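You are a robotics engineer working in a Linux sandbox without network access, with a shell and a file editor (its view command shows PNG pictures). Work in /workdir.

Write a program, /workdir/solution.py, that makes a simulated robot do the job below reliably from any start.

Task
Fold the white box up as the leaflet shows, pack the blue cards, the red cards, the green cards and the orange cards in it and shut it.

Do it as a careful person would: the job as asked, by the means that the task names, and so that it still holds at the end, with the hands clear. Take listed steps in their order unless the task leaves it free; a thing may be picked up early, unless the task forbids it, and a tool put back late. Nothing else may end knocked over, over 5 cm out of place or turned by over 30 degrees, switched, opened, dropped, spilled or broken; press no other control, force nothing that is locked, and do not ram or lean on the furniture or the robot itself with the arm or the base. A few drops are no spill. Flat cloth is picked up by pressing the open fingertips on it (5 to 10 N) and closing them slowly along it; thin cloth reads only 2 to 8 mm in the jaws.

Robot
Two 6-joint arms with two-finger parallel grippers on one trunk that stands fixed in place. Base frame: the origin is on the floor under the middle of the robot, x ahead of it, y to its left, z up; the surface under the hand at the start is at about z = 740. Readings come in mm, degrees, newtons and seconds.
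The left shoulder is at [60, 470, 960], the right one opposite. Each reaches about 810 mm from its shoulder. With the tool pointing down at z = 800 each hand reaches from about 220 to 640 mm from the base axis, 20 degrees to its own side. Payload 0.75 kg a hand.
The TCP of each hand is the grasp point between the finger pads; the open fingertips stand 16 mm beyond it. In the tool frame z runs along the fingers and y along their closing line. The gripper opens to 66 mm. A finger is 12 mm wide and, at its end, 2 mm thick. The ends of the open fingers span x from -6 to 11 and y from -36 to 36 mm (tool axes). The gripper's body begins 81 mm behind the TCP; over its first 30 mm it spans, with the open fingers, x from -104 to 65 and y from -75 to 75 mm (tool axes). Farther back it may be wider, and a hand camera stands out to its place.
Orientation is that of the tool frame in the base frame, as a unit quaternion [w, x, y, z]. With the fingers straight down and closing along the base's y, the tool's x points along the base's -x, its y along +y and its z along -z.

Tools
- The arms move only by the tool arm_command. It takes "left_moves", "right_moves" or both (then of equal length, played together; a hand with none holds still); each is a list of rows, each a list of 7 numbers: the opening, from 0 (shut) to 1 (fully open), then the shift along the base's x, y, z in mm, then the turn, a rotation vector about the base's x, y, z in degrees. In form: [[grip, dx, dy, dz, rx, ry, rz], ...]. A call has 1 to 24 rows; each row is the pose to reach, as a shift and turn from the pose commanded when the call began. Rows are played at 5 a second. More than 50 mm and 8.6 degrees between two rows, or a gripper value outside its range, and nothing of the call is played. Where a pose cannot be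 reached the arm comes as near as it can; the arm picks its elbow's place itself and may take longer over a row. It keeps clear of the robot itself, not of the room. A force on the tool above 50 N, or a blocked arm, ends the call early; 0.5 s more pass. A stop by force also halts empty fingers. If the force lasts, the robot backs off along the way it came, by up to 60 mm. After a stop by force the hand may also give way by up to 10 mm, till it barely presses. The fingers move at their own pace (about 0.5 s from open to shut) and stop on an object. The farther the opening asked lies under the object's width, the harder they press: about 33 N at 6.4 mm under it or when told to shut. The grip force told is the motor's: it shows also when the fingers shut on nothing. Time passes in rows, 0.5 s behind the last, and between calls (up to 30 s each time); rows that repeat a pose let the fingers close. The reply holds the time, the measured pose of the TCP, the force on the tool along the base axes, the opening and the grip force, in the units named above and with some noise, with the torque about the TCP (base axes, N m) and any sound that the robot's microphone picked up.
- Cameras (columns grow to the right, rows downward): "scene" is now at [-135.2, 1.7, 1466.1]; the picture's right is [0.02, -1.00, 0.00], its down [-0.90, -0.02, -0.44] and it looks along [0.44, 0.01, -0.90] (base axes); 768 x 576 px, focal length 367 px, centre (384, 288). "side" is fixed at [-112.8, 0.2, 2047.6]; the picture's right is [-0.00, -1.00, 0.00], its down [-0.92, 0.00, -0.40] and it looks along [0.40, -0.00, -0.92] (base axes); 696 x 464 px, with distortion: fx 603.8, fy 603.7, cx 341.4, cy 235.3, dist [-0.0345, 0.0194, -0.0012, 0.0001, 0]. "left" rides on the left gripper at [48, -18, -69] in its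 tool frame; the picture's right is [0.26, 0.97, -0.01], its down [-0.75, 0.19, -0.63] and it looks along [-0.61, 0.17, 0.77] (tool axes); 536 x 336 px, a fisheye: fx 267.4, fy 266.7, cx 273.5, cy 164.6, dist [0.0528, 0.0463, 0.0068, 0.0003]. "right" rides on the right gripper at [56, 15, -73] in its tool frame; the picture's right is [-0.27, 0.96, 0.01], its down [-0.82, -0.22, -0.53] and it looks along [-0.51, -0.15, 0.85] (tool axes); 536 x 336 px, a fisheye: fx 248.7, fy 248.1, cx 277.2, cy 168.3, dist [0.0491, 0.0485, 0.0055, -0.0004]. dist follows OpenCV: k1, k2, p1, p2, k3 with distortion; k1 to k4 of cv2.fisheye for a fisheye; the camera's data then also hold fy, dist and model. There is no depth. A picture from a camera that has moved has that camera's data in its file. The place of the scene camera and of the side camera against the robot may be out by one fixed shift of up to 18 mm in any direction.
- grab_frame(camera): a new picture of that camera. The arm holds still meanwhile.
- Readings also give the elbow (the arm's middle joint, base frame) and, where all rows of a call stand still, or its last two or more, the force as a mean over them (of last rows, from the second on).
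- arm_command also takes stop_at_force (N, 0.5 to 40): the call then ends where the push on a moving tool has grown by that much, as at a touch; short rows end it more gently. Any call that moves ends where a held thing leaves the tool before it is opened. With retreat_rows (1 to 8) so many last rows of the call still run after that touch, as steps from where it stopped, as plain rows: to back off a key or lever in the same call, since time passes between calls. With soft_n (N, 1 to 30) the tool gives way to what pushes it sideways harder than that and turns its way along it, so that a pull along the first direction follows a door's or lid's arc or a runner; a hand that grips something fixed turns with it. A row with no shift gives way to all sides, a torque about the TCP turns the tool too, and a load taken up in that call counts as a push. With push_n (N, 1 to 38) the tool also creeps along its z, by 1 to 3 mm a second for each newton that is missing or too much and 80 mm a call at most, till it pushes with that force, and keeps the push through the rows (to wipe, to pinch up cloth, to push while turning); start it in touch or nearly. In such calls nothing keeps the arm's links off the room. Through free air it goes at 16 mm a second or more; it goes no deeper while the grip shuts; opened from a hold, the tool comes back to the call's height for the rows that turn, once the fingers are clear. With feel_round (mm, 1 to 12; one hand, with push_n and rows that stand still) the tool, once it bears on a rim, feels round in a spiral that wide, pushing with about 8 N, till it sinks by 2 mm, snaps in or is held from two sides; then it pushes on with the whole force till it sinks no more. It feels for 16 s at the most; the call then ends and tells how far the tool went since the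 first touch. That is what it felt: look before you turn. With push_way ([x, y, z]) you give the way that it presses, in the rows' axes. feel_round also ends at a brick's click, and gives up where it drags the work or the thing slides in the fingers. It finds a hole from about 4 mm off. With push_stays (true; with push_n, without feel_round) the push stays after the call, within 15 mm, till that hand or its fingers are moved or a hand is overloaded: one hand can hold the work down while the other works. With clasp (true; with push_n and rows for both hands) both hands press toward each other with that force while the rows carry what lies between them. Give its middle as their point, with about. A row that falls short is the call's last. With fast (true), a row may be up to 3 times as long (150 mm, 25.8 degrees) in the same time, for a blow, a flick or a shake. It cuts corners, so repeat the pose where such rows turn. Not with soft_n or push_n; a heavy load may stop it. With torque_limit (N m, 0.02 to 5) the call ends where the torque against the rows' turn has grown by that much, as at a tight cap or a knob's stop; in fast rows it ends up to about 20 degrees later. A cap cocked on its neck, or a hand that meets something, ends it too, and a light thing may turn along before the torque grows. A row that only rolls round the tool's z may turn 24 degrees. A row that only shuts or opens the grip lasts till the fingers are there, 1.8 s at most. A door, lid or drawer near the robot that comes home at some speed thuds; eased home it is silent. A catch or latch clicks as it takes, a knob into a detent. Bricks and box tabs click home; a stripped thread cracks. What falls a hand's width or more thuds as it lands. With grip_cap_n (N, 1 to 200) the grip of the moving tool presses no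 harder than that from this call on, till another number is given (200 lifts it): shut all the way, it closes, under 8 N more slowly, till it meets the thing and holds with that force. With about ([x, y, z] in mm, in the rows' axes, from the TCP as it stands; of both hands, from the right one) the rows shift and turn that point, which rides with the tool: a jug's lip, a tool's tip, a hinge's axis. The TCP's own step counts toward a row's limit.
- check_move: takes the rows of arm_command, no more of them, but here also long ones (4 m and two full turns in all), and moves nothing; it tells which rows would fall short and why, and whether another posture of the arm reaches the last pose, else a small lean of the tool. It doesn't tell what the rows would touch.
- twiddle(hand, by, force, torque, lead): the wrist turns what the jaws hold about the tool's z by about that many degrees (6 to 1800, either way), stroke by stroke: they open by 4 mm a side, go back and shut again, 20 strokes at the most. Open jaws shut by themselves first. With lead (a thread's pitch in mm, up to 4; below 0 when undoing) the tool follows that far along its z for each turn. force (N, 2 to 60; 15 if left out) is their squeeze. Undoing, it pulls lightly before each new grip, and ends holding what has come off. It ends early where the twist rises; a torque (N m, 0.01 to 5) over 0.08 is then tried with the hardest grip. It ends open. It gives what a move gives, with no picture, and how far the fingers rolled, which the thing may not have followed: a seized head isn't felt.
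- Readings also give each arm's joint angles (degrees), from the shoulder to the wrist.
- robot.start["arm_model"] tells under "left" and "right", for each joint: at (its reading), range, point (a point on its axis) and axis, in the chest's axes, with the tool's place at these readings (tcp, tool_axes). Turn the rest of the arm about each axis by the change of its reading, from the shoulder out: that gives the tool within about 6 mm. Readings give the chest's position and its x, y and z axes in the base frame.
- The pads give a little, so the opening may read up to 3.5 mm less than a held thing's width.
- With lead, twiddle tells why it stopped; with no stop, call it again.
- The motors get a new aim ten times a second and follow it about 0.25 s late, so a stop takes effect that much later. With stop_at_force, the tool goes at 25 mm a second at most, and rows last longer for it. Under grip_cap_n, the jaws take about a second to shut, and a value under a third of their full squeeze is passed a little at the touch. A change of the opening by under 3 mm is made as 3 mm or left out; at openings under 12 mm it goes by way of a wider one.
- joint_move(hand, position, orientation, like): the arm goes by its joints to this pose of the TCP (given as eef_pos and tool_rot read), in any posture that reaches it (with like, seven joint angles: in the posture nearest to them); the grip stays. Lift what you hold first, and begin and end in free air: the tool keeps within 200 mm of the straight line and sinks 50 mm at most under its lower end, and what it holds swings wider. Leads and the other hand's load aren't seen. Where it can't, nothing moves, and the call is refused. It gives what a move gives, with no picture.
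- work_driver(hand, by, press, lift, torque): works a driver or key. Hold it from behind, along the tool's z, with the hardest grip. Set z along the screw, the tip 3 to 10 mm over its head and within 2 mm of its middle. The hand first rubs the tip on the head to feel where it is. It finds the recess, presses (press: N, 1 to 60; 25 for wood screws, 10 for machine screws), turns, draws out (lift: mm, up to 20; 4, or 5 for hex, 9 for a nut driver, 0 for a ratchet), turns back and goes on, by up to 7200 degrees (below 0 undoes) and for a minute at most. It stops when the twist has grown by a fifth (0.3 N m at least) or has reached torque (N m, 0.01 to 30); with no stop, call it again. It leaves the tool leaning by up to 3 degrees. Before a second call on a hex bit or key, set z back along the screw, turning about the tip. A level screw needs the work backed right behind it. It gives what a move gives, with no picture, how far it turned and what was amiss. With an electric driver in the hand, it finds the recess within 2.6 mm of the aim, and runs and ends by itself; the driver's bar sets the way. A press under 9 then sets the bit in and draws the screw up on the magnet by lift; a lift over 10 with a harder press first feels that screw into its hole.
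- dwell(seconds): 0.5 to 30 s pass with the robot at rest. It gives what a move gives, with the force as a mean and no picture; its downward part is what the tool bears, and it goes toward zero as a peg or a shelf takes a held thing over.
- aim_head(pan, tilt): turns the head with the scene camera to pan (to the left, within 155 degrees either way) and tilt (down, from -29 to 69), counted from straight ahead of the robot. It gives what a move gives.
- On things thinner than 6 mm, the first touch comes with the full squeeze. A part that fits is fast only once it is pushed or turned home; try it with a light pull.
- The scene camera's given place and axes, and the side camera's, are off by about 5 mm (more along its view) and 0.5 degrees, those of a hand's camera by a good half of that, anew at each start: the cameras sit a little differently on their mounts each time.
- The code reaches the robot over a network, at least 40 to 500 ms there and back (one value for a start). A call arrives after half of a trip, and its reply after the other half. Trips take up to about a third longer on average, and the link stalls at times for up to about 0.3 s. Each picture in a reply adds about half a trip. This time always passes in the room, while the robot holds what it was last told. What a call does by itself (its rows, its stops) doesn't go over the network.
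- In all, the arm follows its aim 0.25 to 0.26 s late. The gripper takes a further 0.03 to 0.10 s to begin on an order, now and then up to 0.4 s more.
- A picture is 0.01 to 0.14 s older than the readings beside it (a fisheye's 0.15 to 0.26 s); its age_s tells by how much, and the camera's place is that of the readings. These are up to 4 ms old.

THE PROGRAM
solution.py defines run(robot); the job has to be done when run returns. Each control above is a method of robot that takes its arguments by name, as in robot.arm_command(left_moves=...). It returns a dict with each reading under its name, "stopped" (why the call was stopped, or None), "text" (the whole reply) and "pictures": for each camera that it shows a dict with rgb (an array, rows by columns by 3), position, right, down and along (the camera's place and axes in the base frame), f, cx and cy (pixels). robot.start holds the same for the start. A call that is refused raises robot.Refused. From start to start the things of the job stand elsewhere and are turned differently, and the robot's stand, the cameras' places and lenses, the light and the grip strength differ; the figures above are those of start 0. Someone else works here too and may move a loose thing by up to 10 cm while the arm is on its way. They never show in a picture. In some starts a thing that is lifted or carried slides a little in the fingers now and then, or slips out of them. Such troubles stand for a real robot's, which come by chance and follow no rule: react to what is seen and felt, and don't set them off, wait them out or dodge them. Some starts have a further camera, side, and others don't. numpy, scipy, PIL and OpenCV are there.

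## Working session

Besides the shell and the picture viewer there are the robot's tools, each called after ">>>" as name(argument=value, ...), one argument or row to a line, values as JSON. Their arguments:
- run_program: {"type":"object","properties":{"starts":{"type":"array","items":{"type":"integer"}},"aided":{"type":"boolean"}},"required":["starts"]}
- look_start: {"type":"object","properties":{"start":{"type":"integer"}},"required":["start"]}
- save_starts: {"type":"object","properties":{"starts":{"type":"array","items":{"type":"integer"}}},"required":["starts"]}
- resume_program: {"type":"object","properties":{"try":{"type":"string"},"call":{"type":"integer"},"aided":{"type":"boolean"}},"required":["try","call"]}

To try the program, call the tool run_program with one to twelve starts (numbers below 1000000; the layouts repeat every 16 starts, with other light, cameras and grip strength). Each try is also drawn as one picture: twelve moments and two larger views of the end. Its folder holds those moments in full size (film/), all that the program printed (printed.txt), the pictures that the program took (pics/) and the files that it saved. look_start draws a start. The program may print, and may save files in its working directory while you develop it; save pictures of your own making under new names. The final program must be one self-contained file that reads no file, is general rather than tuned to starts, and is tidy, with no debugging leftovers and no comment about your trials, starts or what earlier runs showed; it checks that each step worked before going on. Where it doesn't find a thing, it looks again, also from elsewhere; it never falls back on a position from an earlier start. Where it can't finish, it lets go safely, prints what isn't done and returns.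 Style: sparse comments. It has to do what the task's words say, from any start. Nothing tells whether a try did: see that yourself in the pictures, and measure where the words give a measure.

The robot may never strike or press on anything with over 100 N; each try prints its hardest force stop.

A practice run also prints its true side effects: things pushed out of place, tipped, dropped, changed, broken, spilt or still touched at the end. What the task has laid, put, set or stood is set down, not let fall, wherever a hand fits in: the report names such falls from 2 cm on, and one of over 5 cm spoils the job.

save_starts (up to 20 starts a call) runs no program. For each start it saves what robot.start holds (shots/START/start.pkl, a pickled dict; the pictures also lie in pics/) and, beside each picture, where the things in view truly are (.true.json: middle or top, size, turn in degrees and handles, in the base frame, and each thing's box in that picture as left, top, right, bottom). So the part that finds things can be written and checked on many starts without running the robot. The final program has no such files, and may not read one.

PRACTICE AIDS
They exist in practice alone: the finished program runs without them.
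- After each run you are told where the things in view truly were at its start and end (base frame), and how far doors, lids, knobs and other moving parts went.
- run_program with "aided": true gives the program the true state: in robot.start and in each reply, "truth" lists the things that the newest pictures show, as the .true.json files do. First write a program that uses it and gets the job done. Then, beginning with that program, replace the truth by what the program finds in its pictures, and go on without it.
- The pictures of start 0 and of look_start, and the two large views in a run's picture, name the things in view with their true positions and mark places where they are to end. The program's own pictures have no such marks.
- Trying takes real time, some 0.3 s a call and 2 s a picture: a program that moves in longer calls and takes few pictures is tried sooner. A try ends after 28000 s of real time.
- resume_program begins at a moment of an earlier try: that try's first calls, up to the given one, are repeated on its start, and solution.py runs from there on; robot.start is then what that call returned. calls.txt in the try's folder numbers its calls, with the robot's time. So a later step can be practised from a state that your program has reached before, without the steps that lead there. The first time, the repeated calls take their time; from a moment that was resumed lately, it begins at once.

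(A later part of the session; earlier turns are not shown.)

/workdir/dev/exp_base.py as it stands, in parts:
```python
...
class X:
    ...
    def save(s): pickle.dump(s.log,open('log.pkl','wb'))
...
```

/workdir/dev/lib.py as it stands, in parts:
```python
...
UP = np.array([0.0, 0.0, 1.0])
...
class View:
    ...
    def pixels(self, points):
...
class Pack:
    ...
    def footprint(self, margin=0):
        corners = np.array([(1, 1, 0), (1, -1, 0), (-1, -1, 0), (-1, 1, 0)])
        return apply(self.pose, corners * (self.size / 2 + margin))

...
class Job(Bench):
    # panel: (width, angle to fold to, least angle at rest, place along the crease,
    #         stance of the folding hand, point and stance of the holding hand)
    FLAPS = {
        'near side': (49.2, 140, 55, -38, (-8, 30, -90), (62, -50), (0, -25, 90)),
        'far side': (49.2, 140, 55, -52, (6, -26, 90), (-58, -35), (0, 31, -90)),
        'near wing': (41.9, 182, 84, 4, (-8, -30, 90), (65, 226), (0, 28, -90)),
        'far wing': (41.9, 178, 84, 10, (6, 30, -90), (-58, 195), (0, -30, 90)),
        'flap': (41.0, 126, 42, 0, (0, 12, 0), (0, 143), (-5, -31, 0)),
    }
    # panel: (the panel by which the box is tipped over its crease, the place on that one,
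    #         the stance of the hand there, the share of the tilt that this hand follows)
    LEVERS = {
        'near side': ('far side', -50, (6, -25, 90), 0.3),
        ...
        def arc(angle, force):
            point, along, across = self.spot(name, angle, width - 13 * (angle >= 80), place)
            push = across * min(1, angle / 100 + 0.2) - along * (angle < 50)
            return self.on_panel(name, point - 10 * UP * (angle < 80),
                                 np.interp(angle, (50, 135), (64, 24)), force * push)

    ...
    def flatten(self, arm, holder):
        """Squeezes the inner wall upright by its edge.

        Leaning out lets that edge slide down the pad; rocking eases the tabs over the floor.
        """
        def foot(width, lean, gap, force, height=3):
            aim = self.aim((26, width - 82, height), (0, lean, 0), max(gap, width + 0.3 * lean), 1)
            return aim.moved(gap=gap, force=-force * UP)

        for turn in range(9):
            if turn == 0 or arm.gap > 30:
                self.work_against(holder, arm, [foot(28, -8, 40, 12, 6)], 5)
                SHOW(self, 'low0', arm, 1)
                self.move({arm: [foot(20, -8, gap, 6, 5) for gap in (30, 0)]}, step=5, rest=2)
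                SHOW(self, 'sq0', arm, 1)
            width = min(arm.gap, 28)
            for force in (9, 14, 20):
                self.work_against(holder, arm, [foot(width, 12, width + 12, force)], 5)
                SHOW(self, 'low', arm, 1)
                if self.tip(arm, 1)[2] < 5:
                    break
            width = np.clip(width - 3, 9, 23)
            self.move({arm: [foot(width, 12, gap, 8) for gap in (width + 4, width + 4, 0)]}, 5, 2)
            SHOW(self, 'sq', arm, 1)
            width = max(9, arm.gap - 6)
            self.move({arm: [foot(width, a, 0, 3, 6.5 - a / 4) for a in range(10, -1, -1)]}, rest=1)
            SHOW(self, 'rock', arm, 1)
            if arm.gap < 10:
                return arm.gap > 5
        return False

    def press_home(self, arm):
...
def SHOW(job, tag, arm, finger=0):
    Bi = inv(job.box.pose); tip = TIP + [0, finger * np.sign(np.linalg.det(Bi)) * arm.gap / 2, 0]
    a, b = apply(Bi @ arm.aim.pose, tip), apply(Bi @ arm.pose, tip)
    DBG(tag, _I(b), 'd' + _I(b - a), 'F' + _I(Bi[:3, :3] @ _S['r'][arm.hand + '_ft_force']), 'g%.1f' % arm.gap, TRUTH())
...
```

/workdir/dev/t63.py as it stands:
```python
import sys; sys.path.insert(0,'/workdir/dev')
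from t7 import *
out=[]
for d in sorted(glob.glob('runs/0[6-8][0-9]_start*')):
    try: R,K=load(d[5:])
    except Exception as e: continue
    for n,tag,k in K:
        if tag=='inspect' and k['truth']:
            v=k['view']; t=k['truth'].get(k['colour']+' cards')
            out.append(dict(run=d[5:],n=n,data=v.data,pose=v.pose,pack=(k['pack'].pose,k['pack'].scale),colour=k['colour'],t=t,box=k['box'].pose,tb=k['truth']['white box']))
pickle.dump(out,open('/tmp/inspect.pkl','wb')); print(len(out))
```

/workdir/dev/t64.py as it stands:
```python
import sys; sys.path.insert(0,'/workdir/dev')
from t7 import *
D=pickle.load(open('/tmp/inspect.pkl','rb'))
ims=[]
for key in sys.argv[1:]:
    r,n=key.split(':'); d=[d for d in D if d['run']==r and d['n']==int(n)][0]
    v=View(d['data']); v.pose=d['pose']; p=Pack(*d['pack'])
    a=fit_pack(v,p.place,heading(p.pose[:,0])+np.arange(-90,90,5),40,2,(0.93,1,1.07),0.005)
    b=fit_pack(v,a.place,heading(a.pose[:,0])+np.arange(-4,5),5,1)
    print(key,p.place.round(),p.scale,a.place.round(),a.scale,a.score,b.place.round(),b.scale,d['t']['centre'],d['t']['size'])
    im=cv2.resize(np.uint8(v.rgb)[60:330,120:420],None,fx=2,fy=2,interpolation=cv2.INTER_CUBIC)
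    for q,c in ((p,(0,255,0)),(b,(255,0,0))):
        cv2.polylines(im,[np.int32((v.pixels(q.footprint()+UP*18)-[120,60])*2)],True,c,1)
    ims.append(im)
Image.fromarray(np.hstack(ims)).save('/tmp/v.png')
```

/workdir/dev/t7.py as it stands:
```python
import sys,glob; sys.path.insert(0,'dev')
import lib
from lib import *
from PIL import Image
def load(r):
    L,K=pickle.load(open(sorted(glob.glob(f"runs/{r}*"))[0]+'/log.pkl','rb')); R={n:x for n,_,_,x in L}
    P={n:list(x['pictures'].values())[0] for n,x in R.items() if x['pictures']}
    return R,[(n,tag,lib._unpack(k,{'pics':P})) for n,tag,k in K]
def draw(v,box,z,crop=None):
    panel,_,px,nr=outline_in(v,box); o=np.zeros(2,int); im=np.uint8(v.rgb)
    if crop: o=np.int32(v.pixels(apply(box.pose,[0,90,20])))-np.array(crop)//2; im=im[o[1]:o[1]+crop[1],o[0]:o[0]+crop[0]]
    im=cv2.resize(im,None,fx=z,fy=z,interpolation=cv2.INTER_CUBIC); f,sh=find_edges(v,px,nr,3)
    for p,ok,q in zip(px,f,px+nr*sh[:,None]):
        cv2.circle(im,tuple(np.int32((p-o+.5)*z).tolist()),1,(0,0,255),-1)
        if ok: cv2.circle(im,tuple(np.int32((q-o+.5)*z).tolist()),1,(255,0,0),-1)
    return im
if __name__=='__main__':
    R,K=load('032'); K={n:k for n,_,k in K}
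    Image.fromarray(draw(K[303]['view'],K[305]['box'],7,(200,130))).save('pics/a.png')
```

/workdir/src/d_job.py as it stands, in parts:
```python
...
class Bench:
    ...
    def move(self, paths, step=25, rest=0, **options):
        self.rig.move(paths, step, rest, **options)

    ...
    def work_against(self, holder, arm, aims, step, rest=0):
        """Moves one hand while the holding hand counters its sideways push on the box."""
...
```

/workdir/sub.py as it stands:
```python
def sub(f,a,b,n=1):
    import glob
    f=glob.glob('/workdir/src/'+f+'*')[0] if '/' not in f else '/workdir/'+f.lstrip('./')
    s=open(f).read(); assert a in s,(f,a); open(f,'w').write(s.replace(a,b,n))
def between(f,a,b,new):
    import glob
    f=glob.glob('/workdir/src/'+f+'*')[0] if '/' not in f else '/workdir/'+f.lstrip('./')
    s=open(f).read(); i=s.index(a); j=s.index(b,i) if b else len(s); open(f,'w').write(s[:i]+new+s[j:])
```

```bash
cd /workdir && diff src_084/e_steps.py src_085/e_steps.py; sed -n '/CKPT green/,/CKPT orange/p' runs/090_start93/log.txt | cut -c1-130; sed -n '/CKPT lifting/,$p' runs/090_start94/log.txt | cut -c1-150
```

```text
117c117
<         self.hold(holder, self.spot(name, 0, 12, pin)[0][:2], pinning)
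---
>         self.hold(holder, self.spot(name, 0, 12, pin)[0][:2], np.multiply(pinning, (0.3, 1, 1)))
151c151
<         """Gets a fingertip under a panel's edge, which is raised or overhangs, and turns it over."""
---
>         """Breaks a panel's crease, gets a fingertip under its edge and turns it over."""
171,172c171,172
<         self.move({arm: [arc(a, 5) for a in np.linspace(18, most, 9)],
<                    holder: [self.push(holder, -28 * UP)]}, step=6)
---
>         self.move({arm: [arc(a, 8 if 'near' in name and a > 50 else 5)
>                          for a in np.linspace(18, most, 9)]}, step=6)
471 == CKPT green t=1026 | 
473 packs o(-14 -23 -90 6) s1.9
473 grasp orange 90.0 90.1 20
475 inspect 192 o(-10 -19 -89 3) s1.3
481 down (49 355 21) d(8 -3 13) F(-11 3 22) g64.2 | 
485 down (43 357 21) d(4 -1 13) F(-14 4 27) g63.8 | 
488 down (52 357 21) d(8 -1 12) F(-12 3 23) g64.0 | 
493 down (40 357 21) d(4 -1 13) F(-13 4 27) g63.6 | 
495 down (54 357 21) d(7 -1 13) F(-13 4 26) g63.6 | 
495 TROUBLE packing the orange cards a finger landed on the orange cards | 
499 AGAIN packing the orange cards
501 packs o(0 -1 -1 2) s1.9
501 grasp orange 0.0 90.1 15
503 inspect 182 o(4 -2 0 0) s1.4
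509 down (77 373 9) d(1 0 0) F(-4 0 2) g65.9 | 
516 set (-40 5 28) d(0 1 1) F(1 -2 5) g52.6 | 
520 colour 29 21
520 lies o(-1 -1 0 1) s0.0
520 == CKPT orange t=1102 | 
669 == CKPT lifting t=1619 | 
676 ajar (2 34 78) d(2 1 1) F(-5 5 5) g64.4 | (398 -26 748 -1 0) back=90 Lbe=90 lid=59 Rbe=90
680 look [89, 76] err -0.8 0.2 y-0.5 top-7 inner-34 nfe+6| 
682 tuck (1 -70 96) d(1 -1 3) F(-4 -8 1) g59.7 | (396 -26 748 -2 0) lid=61 flap=99
683 in (2 -74 56) d(2 -1 0) F(0 -2 2) g59.7 | (396 -23 748 -2 0) lid=82 flap=95
687 look [62, 83] err -1.2 1.2 y-0.0 top-7 inner-34 flap-30 nfe+6| (395 -25 748 -2 0) back=88 lid=87 flap=91
687 TROUBLE shutting the lid the flap did not go in | 
696 look [85, 79, 88] err -1.1 0.9 y0.0 top-7 inner-34 nfe+6| 
696 AGAIN shutting the lid
702 shut (-3 -54 53) d(-3 0 -3) F(1 1 3) g60.1 | lid=94 flap=86
710 look [78, 80, 81] err -2.8 0.3 y-0.6 top-7 inner-34 nfe+6| 
710 == CKPT shutting t=1708 | 
711 DONE
```

```bash
cd /workdir && PYTHONPATH=. python3 - <<'E'
from sub import *
sub('e_','''        self.move({arm: [arc(a, 8 if 'near' in name and a > 50 else 5)
                         for a in np.linspace(18, most, 9)]}, step=6)
''','''        self.move({arm: [arc(a, 5) for a in np.linspace(18, most, 9)]}, step=6)
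''')
sub('e_',"'far side': (49.2, 140,","'far side': (49.2, 146,")
sub('e_','''        for turn in range(9):
            if turn == 0 or arm.gap > 30:
                self.work_against(holder, arm, [foot(28, -8, 40, 12, 6)], 5)
                SHOW(self, 'low0', arm, 1)
                self.move({arm: [foot(20, -8, gap, 6, 5) for gap in (30, 0)]}, step=5, rest=2)
                SHOW(self, 'sq0', arm, 1)
''','''        self.work_against(holder, arm, [foot(28, -8, 40, 12, 6)], 5)
        SHOW(self, 'low0', arm, 1)
        self.move({arm: [foot(20, -8, gap, 6, 5) for gap in (30, 0)]}, step=5, rest=2)
        SHOW(self, 'sq0', arm, 1)
        for turn in range(9):
''')
sub('e_','''            if arm.gap < 10:
                return arm.gap > 5
        return False
''','''            if arm.gap < 10 or turn > 1 and arm.gap > 33:
                break
        return 5 < arm.gap < 10
''')
E
./build all > /dev/null; sed -i "s/0\[6-8\]\[0-9\]/0[6-9][0-9]/" dev/t63.py; timeout 500 python3 dev/t63.py; python3 dev/t64.py 090_start93:475 090_start93:503; python3 - <<'E'
import sys; sys.path.insert(0,'/workdir/dev')
from t7 import *
R,K=load('090_start93'); k=[k for n,t,k in K if t=='packs' and n==473][0]; v=k['view']; p=k['packs']['orange']
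o=np.int32(v.pixels(p.place))-[45,45]; im=cv2.resize(np.uint8(v.rgb)[o[1]:o[1]+90,o[0]:o[0]+90],None,fx=6,fy=6,interpolation=cv2.INTER_CUBIC)
cv2.polylines(im,[np.int32((v.pixels(p.footprint()+UP*18)-o+.5)*6)],True,(255,0,0),1)
Image.fromarray(np.hstack([np.array(Image.open('/tmp/v.png')),im])).save('/tmp/v.png')
E
cat dev/t51.py dev/t31.py; ls -la /tmp/packs.pkl
```

```text
603
090_start93:475 [440. 330. 730.] 1.07 [444. 330. 730.] 1.07 2.054618235230446 [444. 326. 730.] 1.02 [460.0, 351.0, 745.0] [83.0, 53.0, 18.0]
090_start93:503 [476. 348. 730.] 1 [480. 346. 730.] 0.93 1.9003574465518014 [480. 347. 730.] 0.9600000000000001 [482.0, 347.0, 745.0] [83.0, 53.0, 18.0]
import sys,time; sys.path.insert(0,'dev')
from t7 import *
from multiprocessing import Pool
cv2.setNumThreads(1)
def f(d):
    r=d[5:]; out=[]; ins=[]; N=0
    try: R,K=load(r)
    except Exception: return out,ins,N
    for n,t,k in K:
        T={c:k['truth'].get(c+' cards') for c in HUES}
        if t not in('packs','inspect'): continue
        off=k['box'].pose[:2,3]-k['truth']['white box']['centre'][:2]
        err=lambda p,c:(int(norm(p.place[:2]-off-T[c]['centre'][:2])),int(wrap(heading(p.pose[:,0])-T[c]['yaw']-90*(T[c]['size'][1]>T[c]['size'][0]),180)))
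        if t=='packs' and 'wanted' in k and all(T.values()):
            N+=1; P=spot_packs(k['view'],k['box'],k['wanted'],k['taken'])
            for c in k['wanted']:
                e=err(P[c],c) if c in P else None
                if not e or e[0]>18 or abs(e[1])>12: out.append((r,n,c,e,np.int32(T[c]['centre']).tolist()))
        if t=='inspect' and T[k['colour']]:
            p=k['pack']; q=fit_pack(k['view'],p.place,heading(p.pose[:, 0]) + np.arange(-90, 90, 5),40,2,(0.93,1,1.07),0.005)
            tint,con=stands_out(k['view'],k['box'],q)
            ins.append((round(float(q.score),2),r,n,k['colour'],err(p,k['colour']),err(q,k['colour'])))
    return out,ins,N
if __name__=='__main__':
    O=Pool(2).map(f,sorted(d for a in sys.argv[1:] for d in glob.glob('runs/'+a+'*')),1)
    print(sum(o[2] for o in O),*[x for o in O for x in o[0]],sep='\n')
    I=sorted(x for o in O for x in o[1]); ok=lambda x:x[5][0]<8 and abs(x[5][1])<6
    print(len(I),'good',*[x for x in I if ok(x)][:10],'bad',*[x for x in I if not ok(x)],sep='\n ')
import sys,time; sys.path.insert(0,'dev')
from t7 import *
from multiprocessing import Pool
cv2.setNumThreads(1)
D=pickle.load(open('/tmp/packs.pkl','rb'))
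LSA=lib.linear_sum_assignment; LP=lib.likely_packs
def f(d):
    r,n,data,pose,bp,ang,wanted,taken,T,bc,edge=d; v=View(data); v.pose=pose; box=Box(bp,ang); off=bp[:2,3]-bc[:2]; t0=time.process_time(); M=[]; Q=[]
    if not wanted: return r,n,[],[],0
    lib.linear_sum_assignment=lambda m:(M.append(-m),LSA(m))[1]; lib.likely_packs=lambda *a:(Q.extend(LP(*a)),Q)[1]
    P=spot_packs(v,box,edge,wanted,taken); bad=[]; C=[]
    for c in wanted:
        if c not in P: bad.append(c+' none'); continue
        e=norm(P[c].place[:2]-off-T[c]['centre'][:2]); y=wrap(heading(P[c].pose[:,0])-T[c]['yaw']-90*(T[c]['size'][1]>T[c]['size'][0]),180)
        if e>18 or abs(y)>12: bad.append('%s e%d y%d'%(c,e,y))
    for k,(q,pr,cl) in enumerate(Q):
        e={c:norm(q.place[:2]-off-T[c]['centre'][:2]) for c in HUES if T[c]}; c=min(e,key=e.get); tint,con=stands_out(v,box,q)
        C.append(dict(r=r,n=n,c=c,k=k,xy=q.place[:2].astype(int),s=q.score,pr=pr,cl=cl,con=con,h=np.angle(tint,deg=True),t=abs(tint),e=e[c],w=c in wanted))
    return r,n,bad,C,time.process_time()-t0
O=Pool(2).map(f,D)
print('; '.join('%s:%d %s'%(r,n,','.join(bad)) for r,n,bad,C,t in O if bad)); print('time',np.mean([o[4] for o in O]))
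pickle.dump([o[3] for o in O],open('/tmp/cand.pkl','wb'))
-rw-r--r-- 1 agent agent 450498404 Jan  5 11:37 /tmp/packs.pkl
```

View /tmp/v.png

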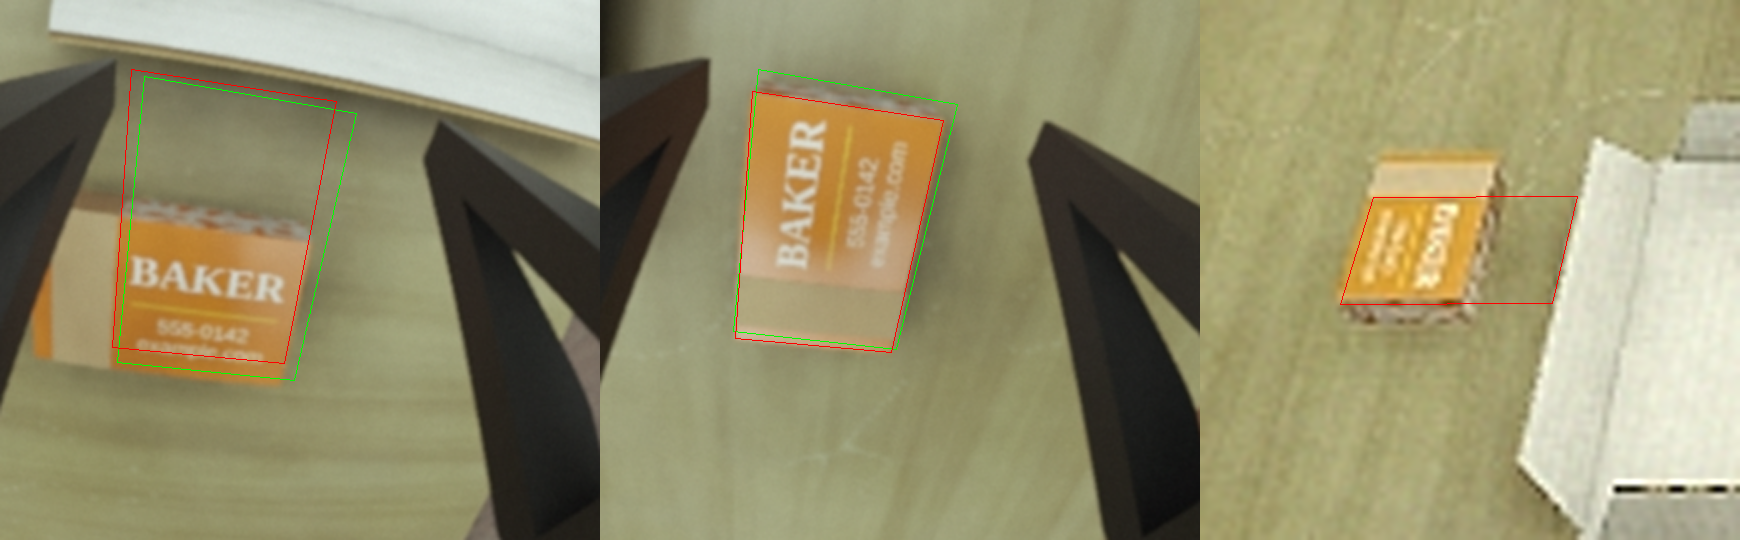

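```bash
cd /workdir && sed -n '/^class View/,/^def find_edges/p' src/b_vision.py | grep -v '^$' | sed -n 1,62p; sed -n '/^def first_hit/,/^$/p' src/b_vision.py;  sed -n '/^def table_grid/,/^$/p' src/b_vision.py; cat dev/t30.py | cut -c1-200
```

```text
class View:
    """A picture with its camera's pose, and how far that pose may be out."""
    def __init__(self, picture):
        self.data = picture
        self.pose = frame(picture['position'],
                          squared_up([picture[k] for k in ('right', 'down', 'along')]))
        self.pivot = self.pose[:3, 3]
        self.doubt = (0.3, 0.02)
        self.rgb = rgb = np.asarray(picture['rgb'], np.float32)
        paleness = np.log((2 * rgb[..., 2] + 10) / (rgb[..., 0] + rgb[..., 1] + 10))
        self.white = np.percentile(rgb[..., 2], 97)
        dark = np.float32(rgb.max(2) < 0.38 * np.percentile(rgb.max(2), 97))
        hands = cv2.morphologyEx(dark, cv2.MORPH_OPEN, np.ones((5, 5)))
        self.layers = np.dstack([rgb[..., 2], paleness, hands])
    def pixels(self, points):
        d = self.data
        x, y, z = np.moveaxis((points - self.pose[:3, 3]) @ self.pose[:3, :3], -1, 0)
        k = d.get('dist')
        if d.get('model') == 'fisheye':
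            r = np.hypot(x, y) + 1e-9
            t = np.arctan2(r, z)
            scale = t * np.polyval([*k[::-1], 1], t * t) / r
            a, b = x * scale, y * scale
        else:
            a, b = x / np.maximum(z, 1), y / np.maximum(z, 1)
            if k is not None:
                r = a * a + b * b
                scale = np.polyval([k[4], k[1], k[0], 1], r)
                a, b = (a * scale + 2 * k[2] * a * b + k[3] * (r + 2 * a * a),
                        b * scale + 2 * k[3] * a * b + k[2] * (r + 2 * b * b))
        return np.stack([d['cx'] + d['f'] * a, d['cy'] + (d.get('fy') or d['f']) * b], -1)
    def shows(self, pixels, margin=5):
        size = np.array(self.rgb.shape[1::-1])
        return ((pixels > margin) & (pixels < size - 1 - margin)).all(-1)
    def across(self, points, along, outward):
        """Pixels of points on edges, and the edges' outward normals in the picture."""
        p = self.pixels(points)
        n = unit((self.pixels(points + along) - p)[:, ::-1] * [1, -1])
        return p, n * np.sign((n * (self.pixels(points + outward) - p)).sum(1))[:, None]
def sample(image, pixels):
    pixels = np.float32(pixels)
    return cv2.remap(image, pixels[..., 0], pixels[..., 1], cv2.INTER_LINEAR)
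def first_hit(frames, eye, points, skip):
    """How far along the rays from the eye to the points (1 there) a panel is met."""
    nearest = np.full(len(points), np.inf)
    for k, pose in enumerate(frames):
        back = inv(pose)
        a = apply(back, eye)
        ray = apply(back, points) - a
        for level in (0, BOARD):
            t = (level - a[2]) / (ray[:, 2] + 1e-9)
            cell = np.clip((a[:2] + t[:, None] * ray[:, :2] - MAP_ORIGIN) * 2 + 0.5,
                           0, [679, 1079]).astype(int)
            hit = (PANEL_MAPS[k, cell[:, 1], cell[:, 0]] > 0) & (t > 0) & (skip != k)
            nearest[hit] = np.minimum(nearest[hit], t[hit])
    return nearest
def outline_in(view, box):
    """Edge points of the box that stand against the table or show the board's brown core."""
    frames = np.array([*box.frames().values()])
    eye = view.pose[:3, 3]
    height = np.array([apply(inv(pose), eye)[2] for pose in frames])[EDGE_PANEL]
    axes, origin = frames[EDGE_PANEL, :3, :3], frames[EDGE_PANEL, :3, 3]
def first_hit(frames, eye, points, skip):
    """How far along the rays from the eye to the points (1 there) a panel is met."""
    nearest = np.full(len(points), np.inf)
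    for k, pose in enumerate(frames):
        back = inv(pose)
        a = apply(back, eye)
        ray = apply(back, points) - a
        for level in (0, BOARD):
            t = (level - a[2]) / (ray[:, 2] + 1e-9)
            cell = np.clip((a[:2] + t[:, None] * ray[:, :2] - MAP_ORIGIN) * 2 + 0.5,
                           0, [679, 1079]).astype(int)
            hit = (PANEL_MAPS[k, cell[:, 1], cell[:, 0]] > 0) & (t > 0) & (skip != k)
            nearest[hit] = np.minimum(nearest[hit], t[hit])
    return nearest

def table_grid(height, cell):
    x, y = np.mgrid[120:920:cell, -680:680:cell]
    return np.dstack([x, y, np.full(x.shape, height)])

# dataset of pack-finding views -> /tmp/packs.pkl
import sys,os,json; sys.path.insert(0,'dev')
from t7 import *
D=[]
for d in sorted(glob.glob('runs/06[0479]*')+glob.glob('runs/0[7-9]*')):
    r=d[5:]
    try: R,K=load(r); cal=[k for n,t,k in K if t=='cal'][-1]
    except Exception as e: continue
    edge=table_front(cal['view'],cal['box'].pose[2,3]); last=None; n0=len(D)
    for n,t,k in K:
        T={c:k['truth'].get(c+' cards') for c in HUES}
        if t=='packs' and all(T.values()):
            key=str([T[c]['centre'] for c in HUES])+str(np.round(k['box'].pose[:2,3]/30))
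            if key==last or (len(D)-n0>=3 and (len(k.get("taken",[]))%2==0 or len(D)-n0>=5)): continue
            last=key; D.append((r,n,k['view'].data,k['view'].pose,k['box'].pose,k['box'].angles,k.get('wanted',list(HUES)),k.get('taken',[]),T,k['truth']['white box']['centre'],edge))
print(len(D))
for s in sorted(map(int,os.listdir('shots'))):
    st=pickle.load(open(f'shots/{s}/start.pkl','rb')); T={t['name']:t for t in json.load(open(f'shots/{s}/pics/000_scene.true.json'))['things']}
    v=View(st['pictures']['scene']); box=find_blank(v)
    if box is None or 'white box' not in T: print(s,'nobox'); continue
    TT={c:T.get(c+' cards') for c in HUES}; off=box.pose[:3,3]-T['white box']['centre']
    hid=lambda t:sample(v.layers[...,2],v.pixels(Pack(frame(t['centre']+off-UP*8,rot(UP*t['yaw'])),1.5).face()-UP*9)).mean()>0.02
    D.append(('shot%d'%s,0,v.data,v.pose,box.pose,box.angles,[c for c in HUES if TT[c] and not hid(TT[c])],[],TT,T['white box']['centre'],table_front(v,box.pose[2,3])))
pickle.dump(D,open('/tmp/packs.pkl','wb')); print(len(D))
```

```bash
cd /workdir && ls src && wc -l src/*
```

```text
a_core.py
b_vision.py
b_y_packs.py
c_rig.py
d_job.py
e_steps.py
  259 src/a_core.py
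  379 src/b_vision.py
  149 src/b_y_packs.py
   89 src/c_rig.py
  465 src/d_job.py
  548 src/e_steps.py
 1889 total
```

```bash
cd /workdir && cat src/b_y_packs*
```

```text
# ------------------------------------------------------------ the card packs

HUES = {'blue': 215, 'red': 5, 'green': 145, 'orange': 30}
PACK = np.array([85.0, 55.0, 18.0])
BAND = (0.39, 0.85)
ALL_OVER = np.linspace(-0.85, 0.85, 19)


class Pack:
    """A pack on a level top: its frame has x along the pack and its origin under the middle."""

    def __init__(self, pose, scale, score=0.0):
        self.pose, self.scale, self.score = pose, scale, score
        self.place, self.size = pose[:3, 3], PACK * scale

    def footprint(self, margin=0):
        corners = np.array([(1, 1, 0), (1, -1, 0), (-1, -1, 0), (-1, 1, 0)])
        return apply(self.pose, corners * (self.size / 2 + margin))

    def face(self, along=ALL_OVER, across=ALL_OVER):
        """A grid of points level with the top, which reaches from -1 to 1 both ways."""
        x, y = np.meshgrid(along, across)
        return apply(self.pose, np.dstack([x / 2, y / 2, np.ones_like(x)]) * self.size)


def overlap(a, b):
    """The area that two sets of points both cover, seen from above."""
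    a, b = (cv2.convexHull(np.float32(points[:, :2])) for points in (a, b))
    return cv2.intersectConvexConvex(a, b)[0]


def fit_pack(view, place, yaws, reach, cell, scales=np.arange(0.9, 1.11, 0.02), pull=0):
    """The pack whose edges suit a picture best, within reach of a place."""
    half = int((reach + 70) / cell)
    flat = np.dstack([*np.mgrid[-half:half + 1, -half:half + 1] * cell,
                      np.full((2 * half + 1,) * 2, PACK[2])])
    inner = int(reach / cell)
    stray = pull * cell * np.hypot(*np.mgrid[-inner:inner + 1, -inner:inner + 1])
    sight = view.pose[:3, 3] - place
    best = Pack(frame(place), 1.0)

    def shifted(image, along, across):
        return cv2.getRectSubPix(image, (2 * inner + 1,) * 2,
                                 (half + across / cell, half + along / cell))

    for yaw in yaws:
        pose = frame(place, rot(UP * yaw))
        pixels = view.pixels(apply(pose, flat))
        top = cv2.GaussianBlur(sample(view.rgb, pixels), (0, 0), 0.8)
        clear = np.float32(view.shows(pixels) & (top.max(2) > 0.45 * np.percentile(top, 90)))
        clear = cv2.erode(clear, np.ones((5, 5)))[..., None]
        top = np.log(top + 25)
        top -= 0.4 * top.mean(2, keepdims=True)
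        ends, flanks = (
            np.sqrt(norm(cv2.blur(np.gradient(top, axis=k) * clear, size), axis=2))
            for k, size in enumerate([(int(24 / cell) * 2 + 1, 1), (1, int(39 / cell) * 2 + 1)]))
        foot = sight @ pose[:3, :2] * PACK[2] / sight[2]
        for scale in scales:
            a, b = PACK[:2] * scale / 2
            score = (shifted(ends, a, 0) + shifted(ends, -a, 0)
                     + 1.5 * (shifted(flanks, 0, b) + shifted(flanks, 0, -b)) - stray)
            if cell > 1:
                score += 0.7 * np.maximum(*(sum(shifted(ends, s * a * edge, 0) for edge in BAND)
                                            for s in (1, -1)))
                score += 0.4 * shifted(ends, *(foot + [np.copysign(a, foot[0]), 0]))
                score += 0.4 * shifted(flanks, *(foot + [0, np.copysign(b, foot[1])]))
            at = np.unravel_index(score.argmax(), score.shape)
            if score[at] > best.score:
                best = Pack(pose @ frame([*(np.array(at) - inner) * cell, 0]), scale, score[at])
    return best


def tints(view, box, points):
    """Colours as complex numbers whose angle is the hue; the white board has none."""
    board = apply(box.pose, np.mgrid[-60:61:10, 90:231:10, 3:4].reshape(3, -1).T)
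    white = np.percentile(sample(view.rgb, view.pixels(board)[None])[0], 75, axis=0)
    return sample(view.rgb, view.pixels(points)) / white @ np.exp(2j * np.pi * np.arange(3) / 3)


def middle_tint(tint):
    return np.median(tint.real) + 1j * np.median(tint.imag)


def hue_error(tint, colour):
    return abs(wrap(np.angle(tint, deg=True) - HUES[colour]))


def shows_colour(view, box, pack, colour):
    """Whether the picture has that colour on top of a pack that is given in the box frame."""
    tint = middle_tint(tints(view, box, apply(box.pose, pack.face())))
    DBG('colour', int(np.angle(tint, deg=True)), int(100 * abs(tint)))
    return abs(tint) > 0.035 and hue_error(tint, colour) < 55


def surroundings(pack, near, far):
    """A strip beside each side of a pack."""
    return [pack.face(**{way: s * (1 + 2 * np.linspace(near, far, 3) / size)})
            for way, size in zip(('along', 'across'), pack.size) for s in (1, -1)]


def stands_out(view, box, pack):
    """A pack's tint, and how much more vivid it is than the table on three sides or more."""
    face = tints(view, box, pack.face())
    around = np.array([middle_tint(tints(view, box, strip)) for strip in surroundings(pack, 8, 16)])
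    unlike = abs(face - middle_tint(around))
    tint = middle_tint(face[unlike >= np.median(unlike)])
    return tint, np.sort(((tint - around) * np.exp(-1j * np.angle(tint))).real)[1]


def likely_packs(view, box, table_edge, taken):
    """Coloured patches with print on them, each with its shares of print and of table around."""
    def share(image, points):
        return sample(np.float32(image), (points - grid[0, 0])[..., 1::-1] / 4).mean()

    grid = table_grid(box.pose[2, 3] + PACK[2] / 2, 4)
    x, y, top = grid[..., 0], grid[..., 1], np.log(sample(view.rgb, view.pixels(grid)) + 25)
    walls = first_hit(box.frames().values(), view.pose[:3, 3], grid.reshape(-1, 3), -1) < 1.005
    free = cv2.medianBlur(np.uint8(abs(tints(view, box, grid)) > 0.04), 5) > walls.reshape(x.shape)
    free &= (np.polyval(table_edge, y) + 10 < x) & (x < 830) & (abs(y) < 580)
    free = cv2.erode(np.uint8(free), np.ones((3, 3))) > 0
    steps = norm(cv2.morphologyEx(top, cv2.MORPH_GRADIENT, np.ones((3, 3))), axis=2)
    busy = free * np.clip(steps / np.median(steps[free]) - 1.5, 0, 1)
    bare = free & (norm(top - np.median(top[free], axis=0), axis=2) < 0.3)
    for place in taken:
        busy *= norm((grid - place)[..., :2], axis=2) > 55
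    for _ in range(10):
        patches = cv2.GaussianBlur(busy, (0, 0), 6.5) - cv2.GaussianBlur(busy, (0, 0), 13.5)
        place = grid.reshape(-1, 3)[patches.argmax()] - UP * PACK[2] / 2
        pack = fit_pack(view, place, range(0, 180, 5), 44, 2, (0.93, 1, 1.07), 0.003)
        clear = np.mean([share(bare, strip) for strip in surroundings(pack, 14, 30)])
        yield pack, share(busy, pack.face()), clear
        busy *= (abs(apply(inv(pack.pose), grid)) > pack.size / 2 + 12)[..., :2].any(2)
        busy *= norm((grid - place)[..., :2], axis=2) > 15


def spot_packs(view, box, table_edge, colours, taken):
    """The packs of these colours that the picture shows away from the places taken."""
    packs, merits = [], []
    for pack, printed, clear in likely_packs(view, box, table_edge, taken):
        tint, contrast = stands_out(view, box, pack)
        merit = pack.score ** 2 * printed * min(1, clear + 3 * max(0, contrast))
        packs.append(pack)
        merits.append([merit * max(0, 1 - (hue_error(tint, colour) / 42) ** 2)
                       for colour in colours])
    merits = np.reshape(merits, (len(packs), len(colours)))
    merits *= merits > 0.6
    return {colours[j]: packs[k] for k, j in zip(*linear_sum_assignment(-merits)) if merits[k, j]}
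```

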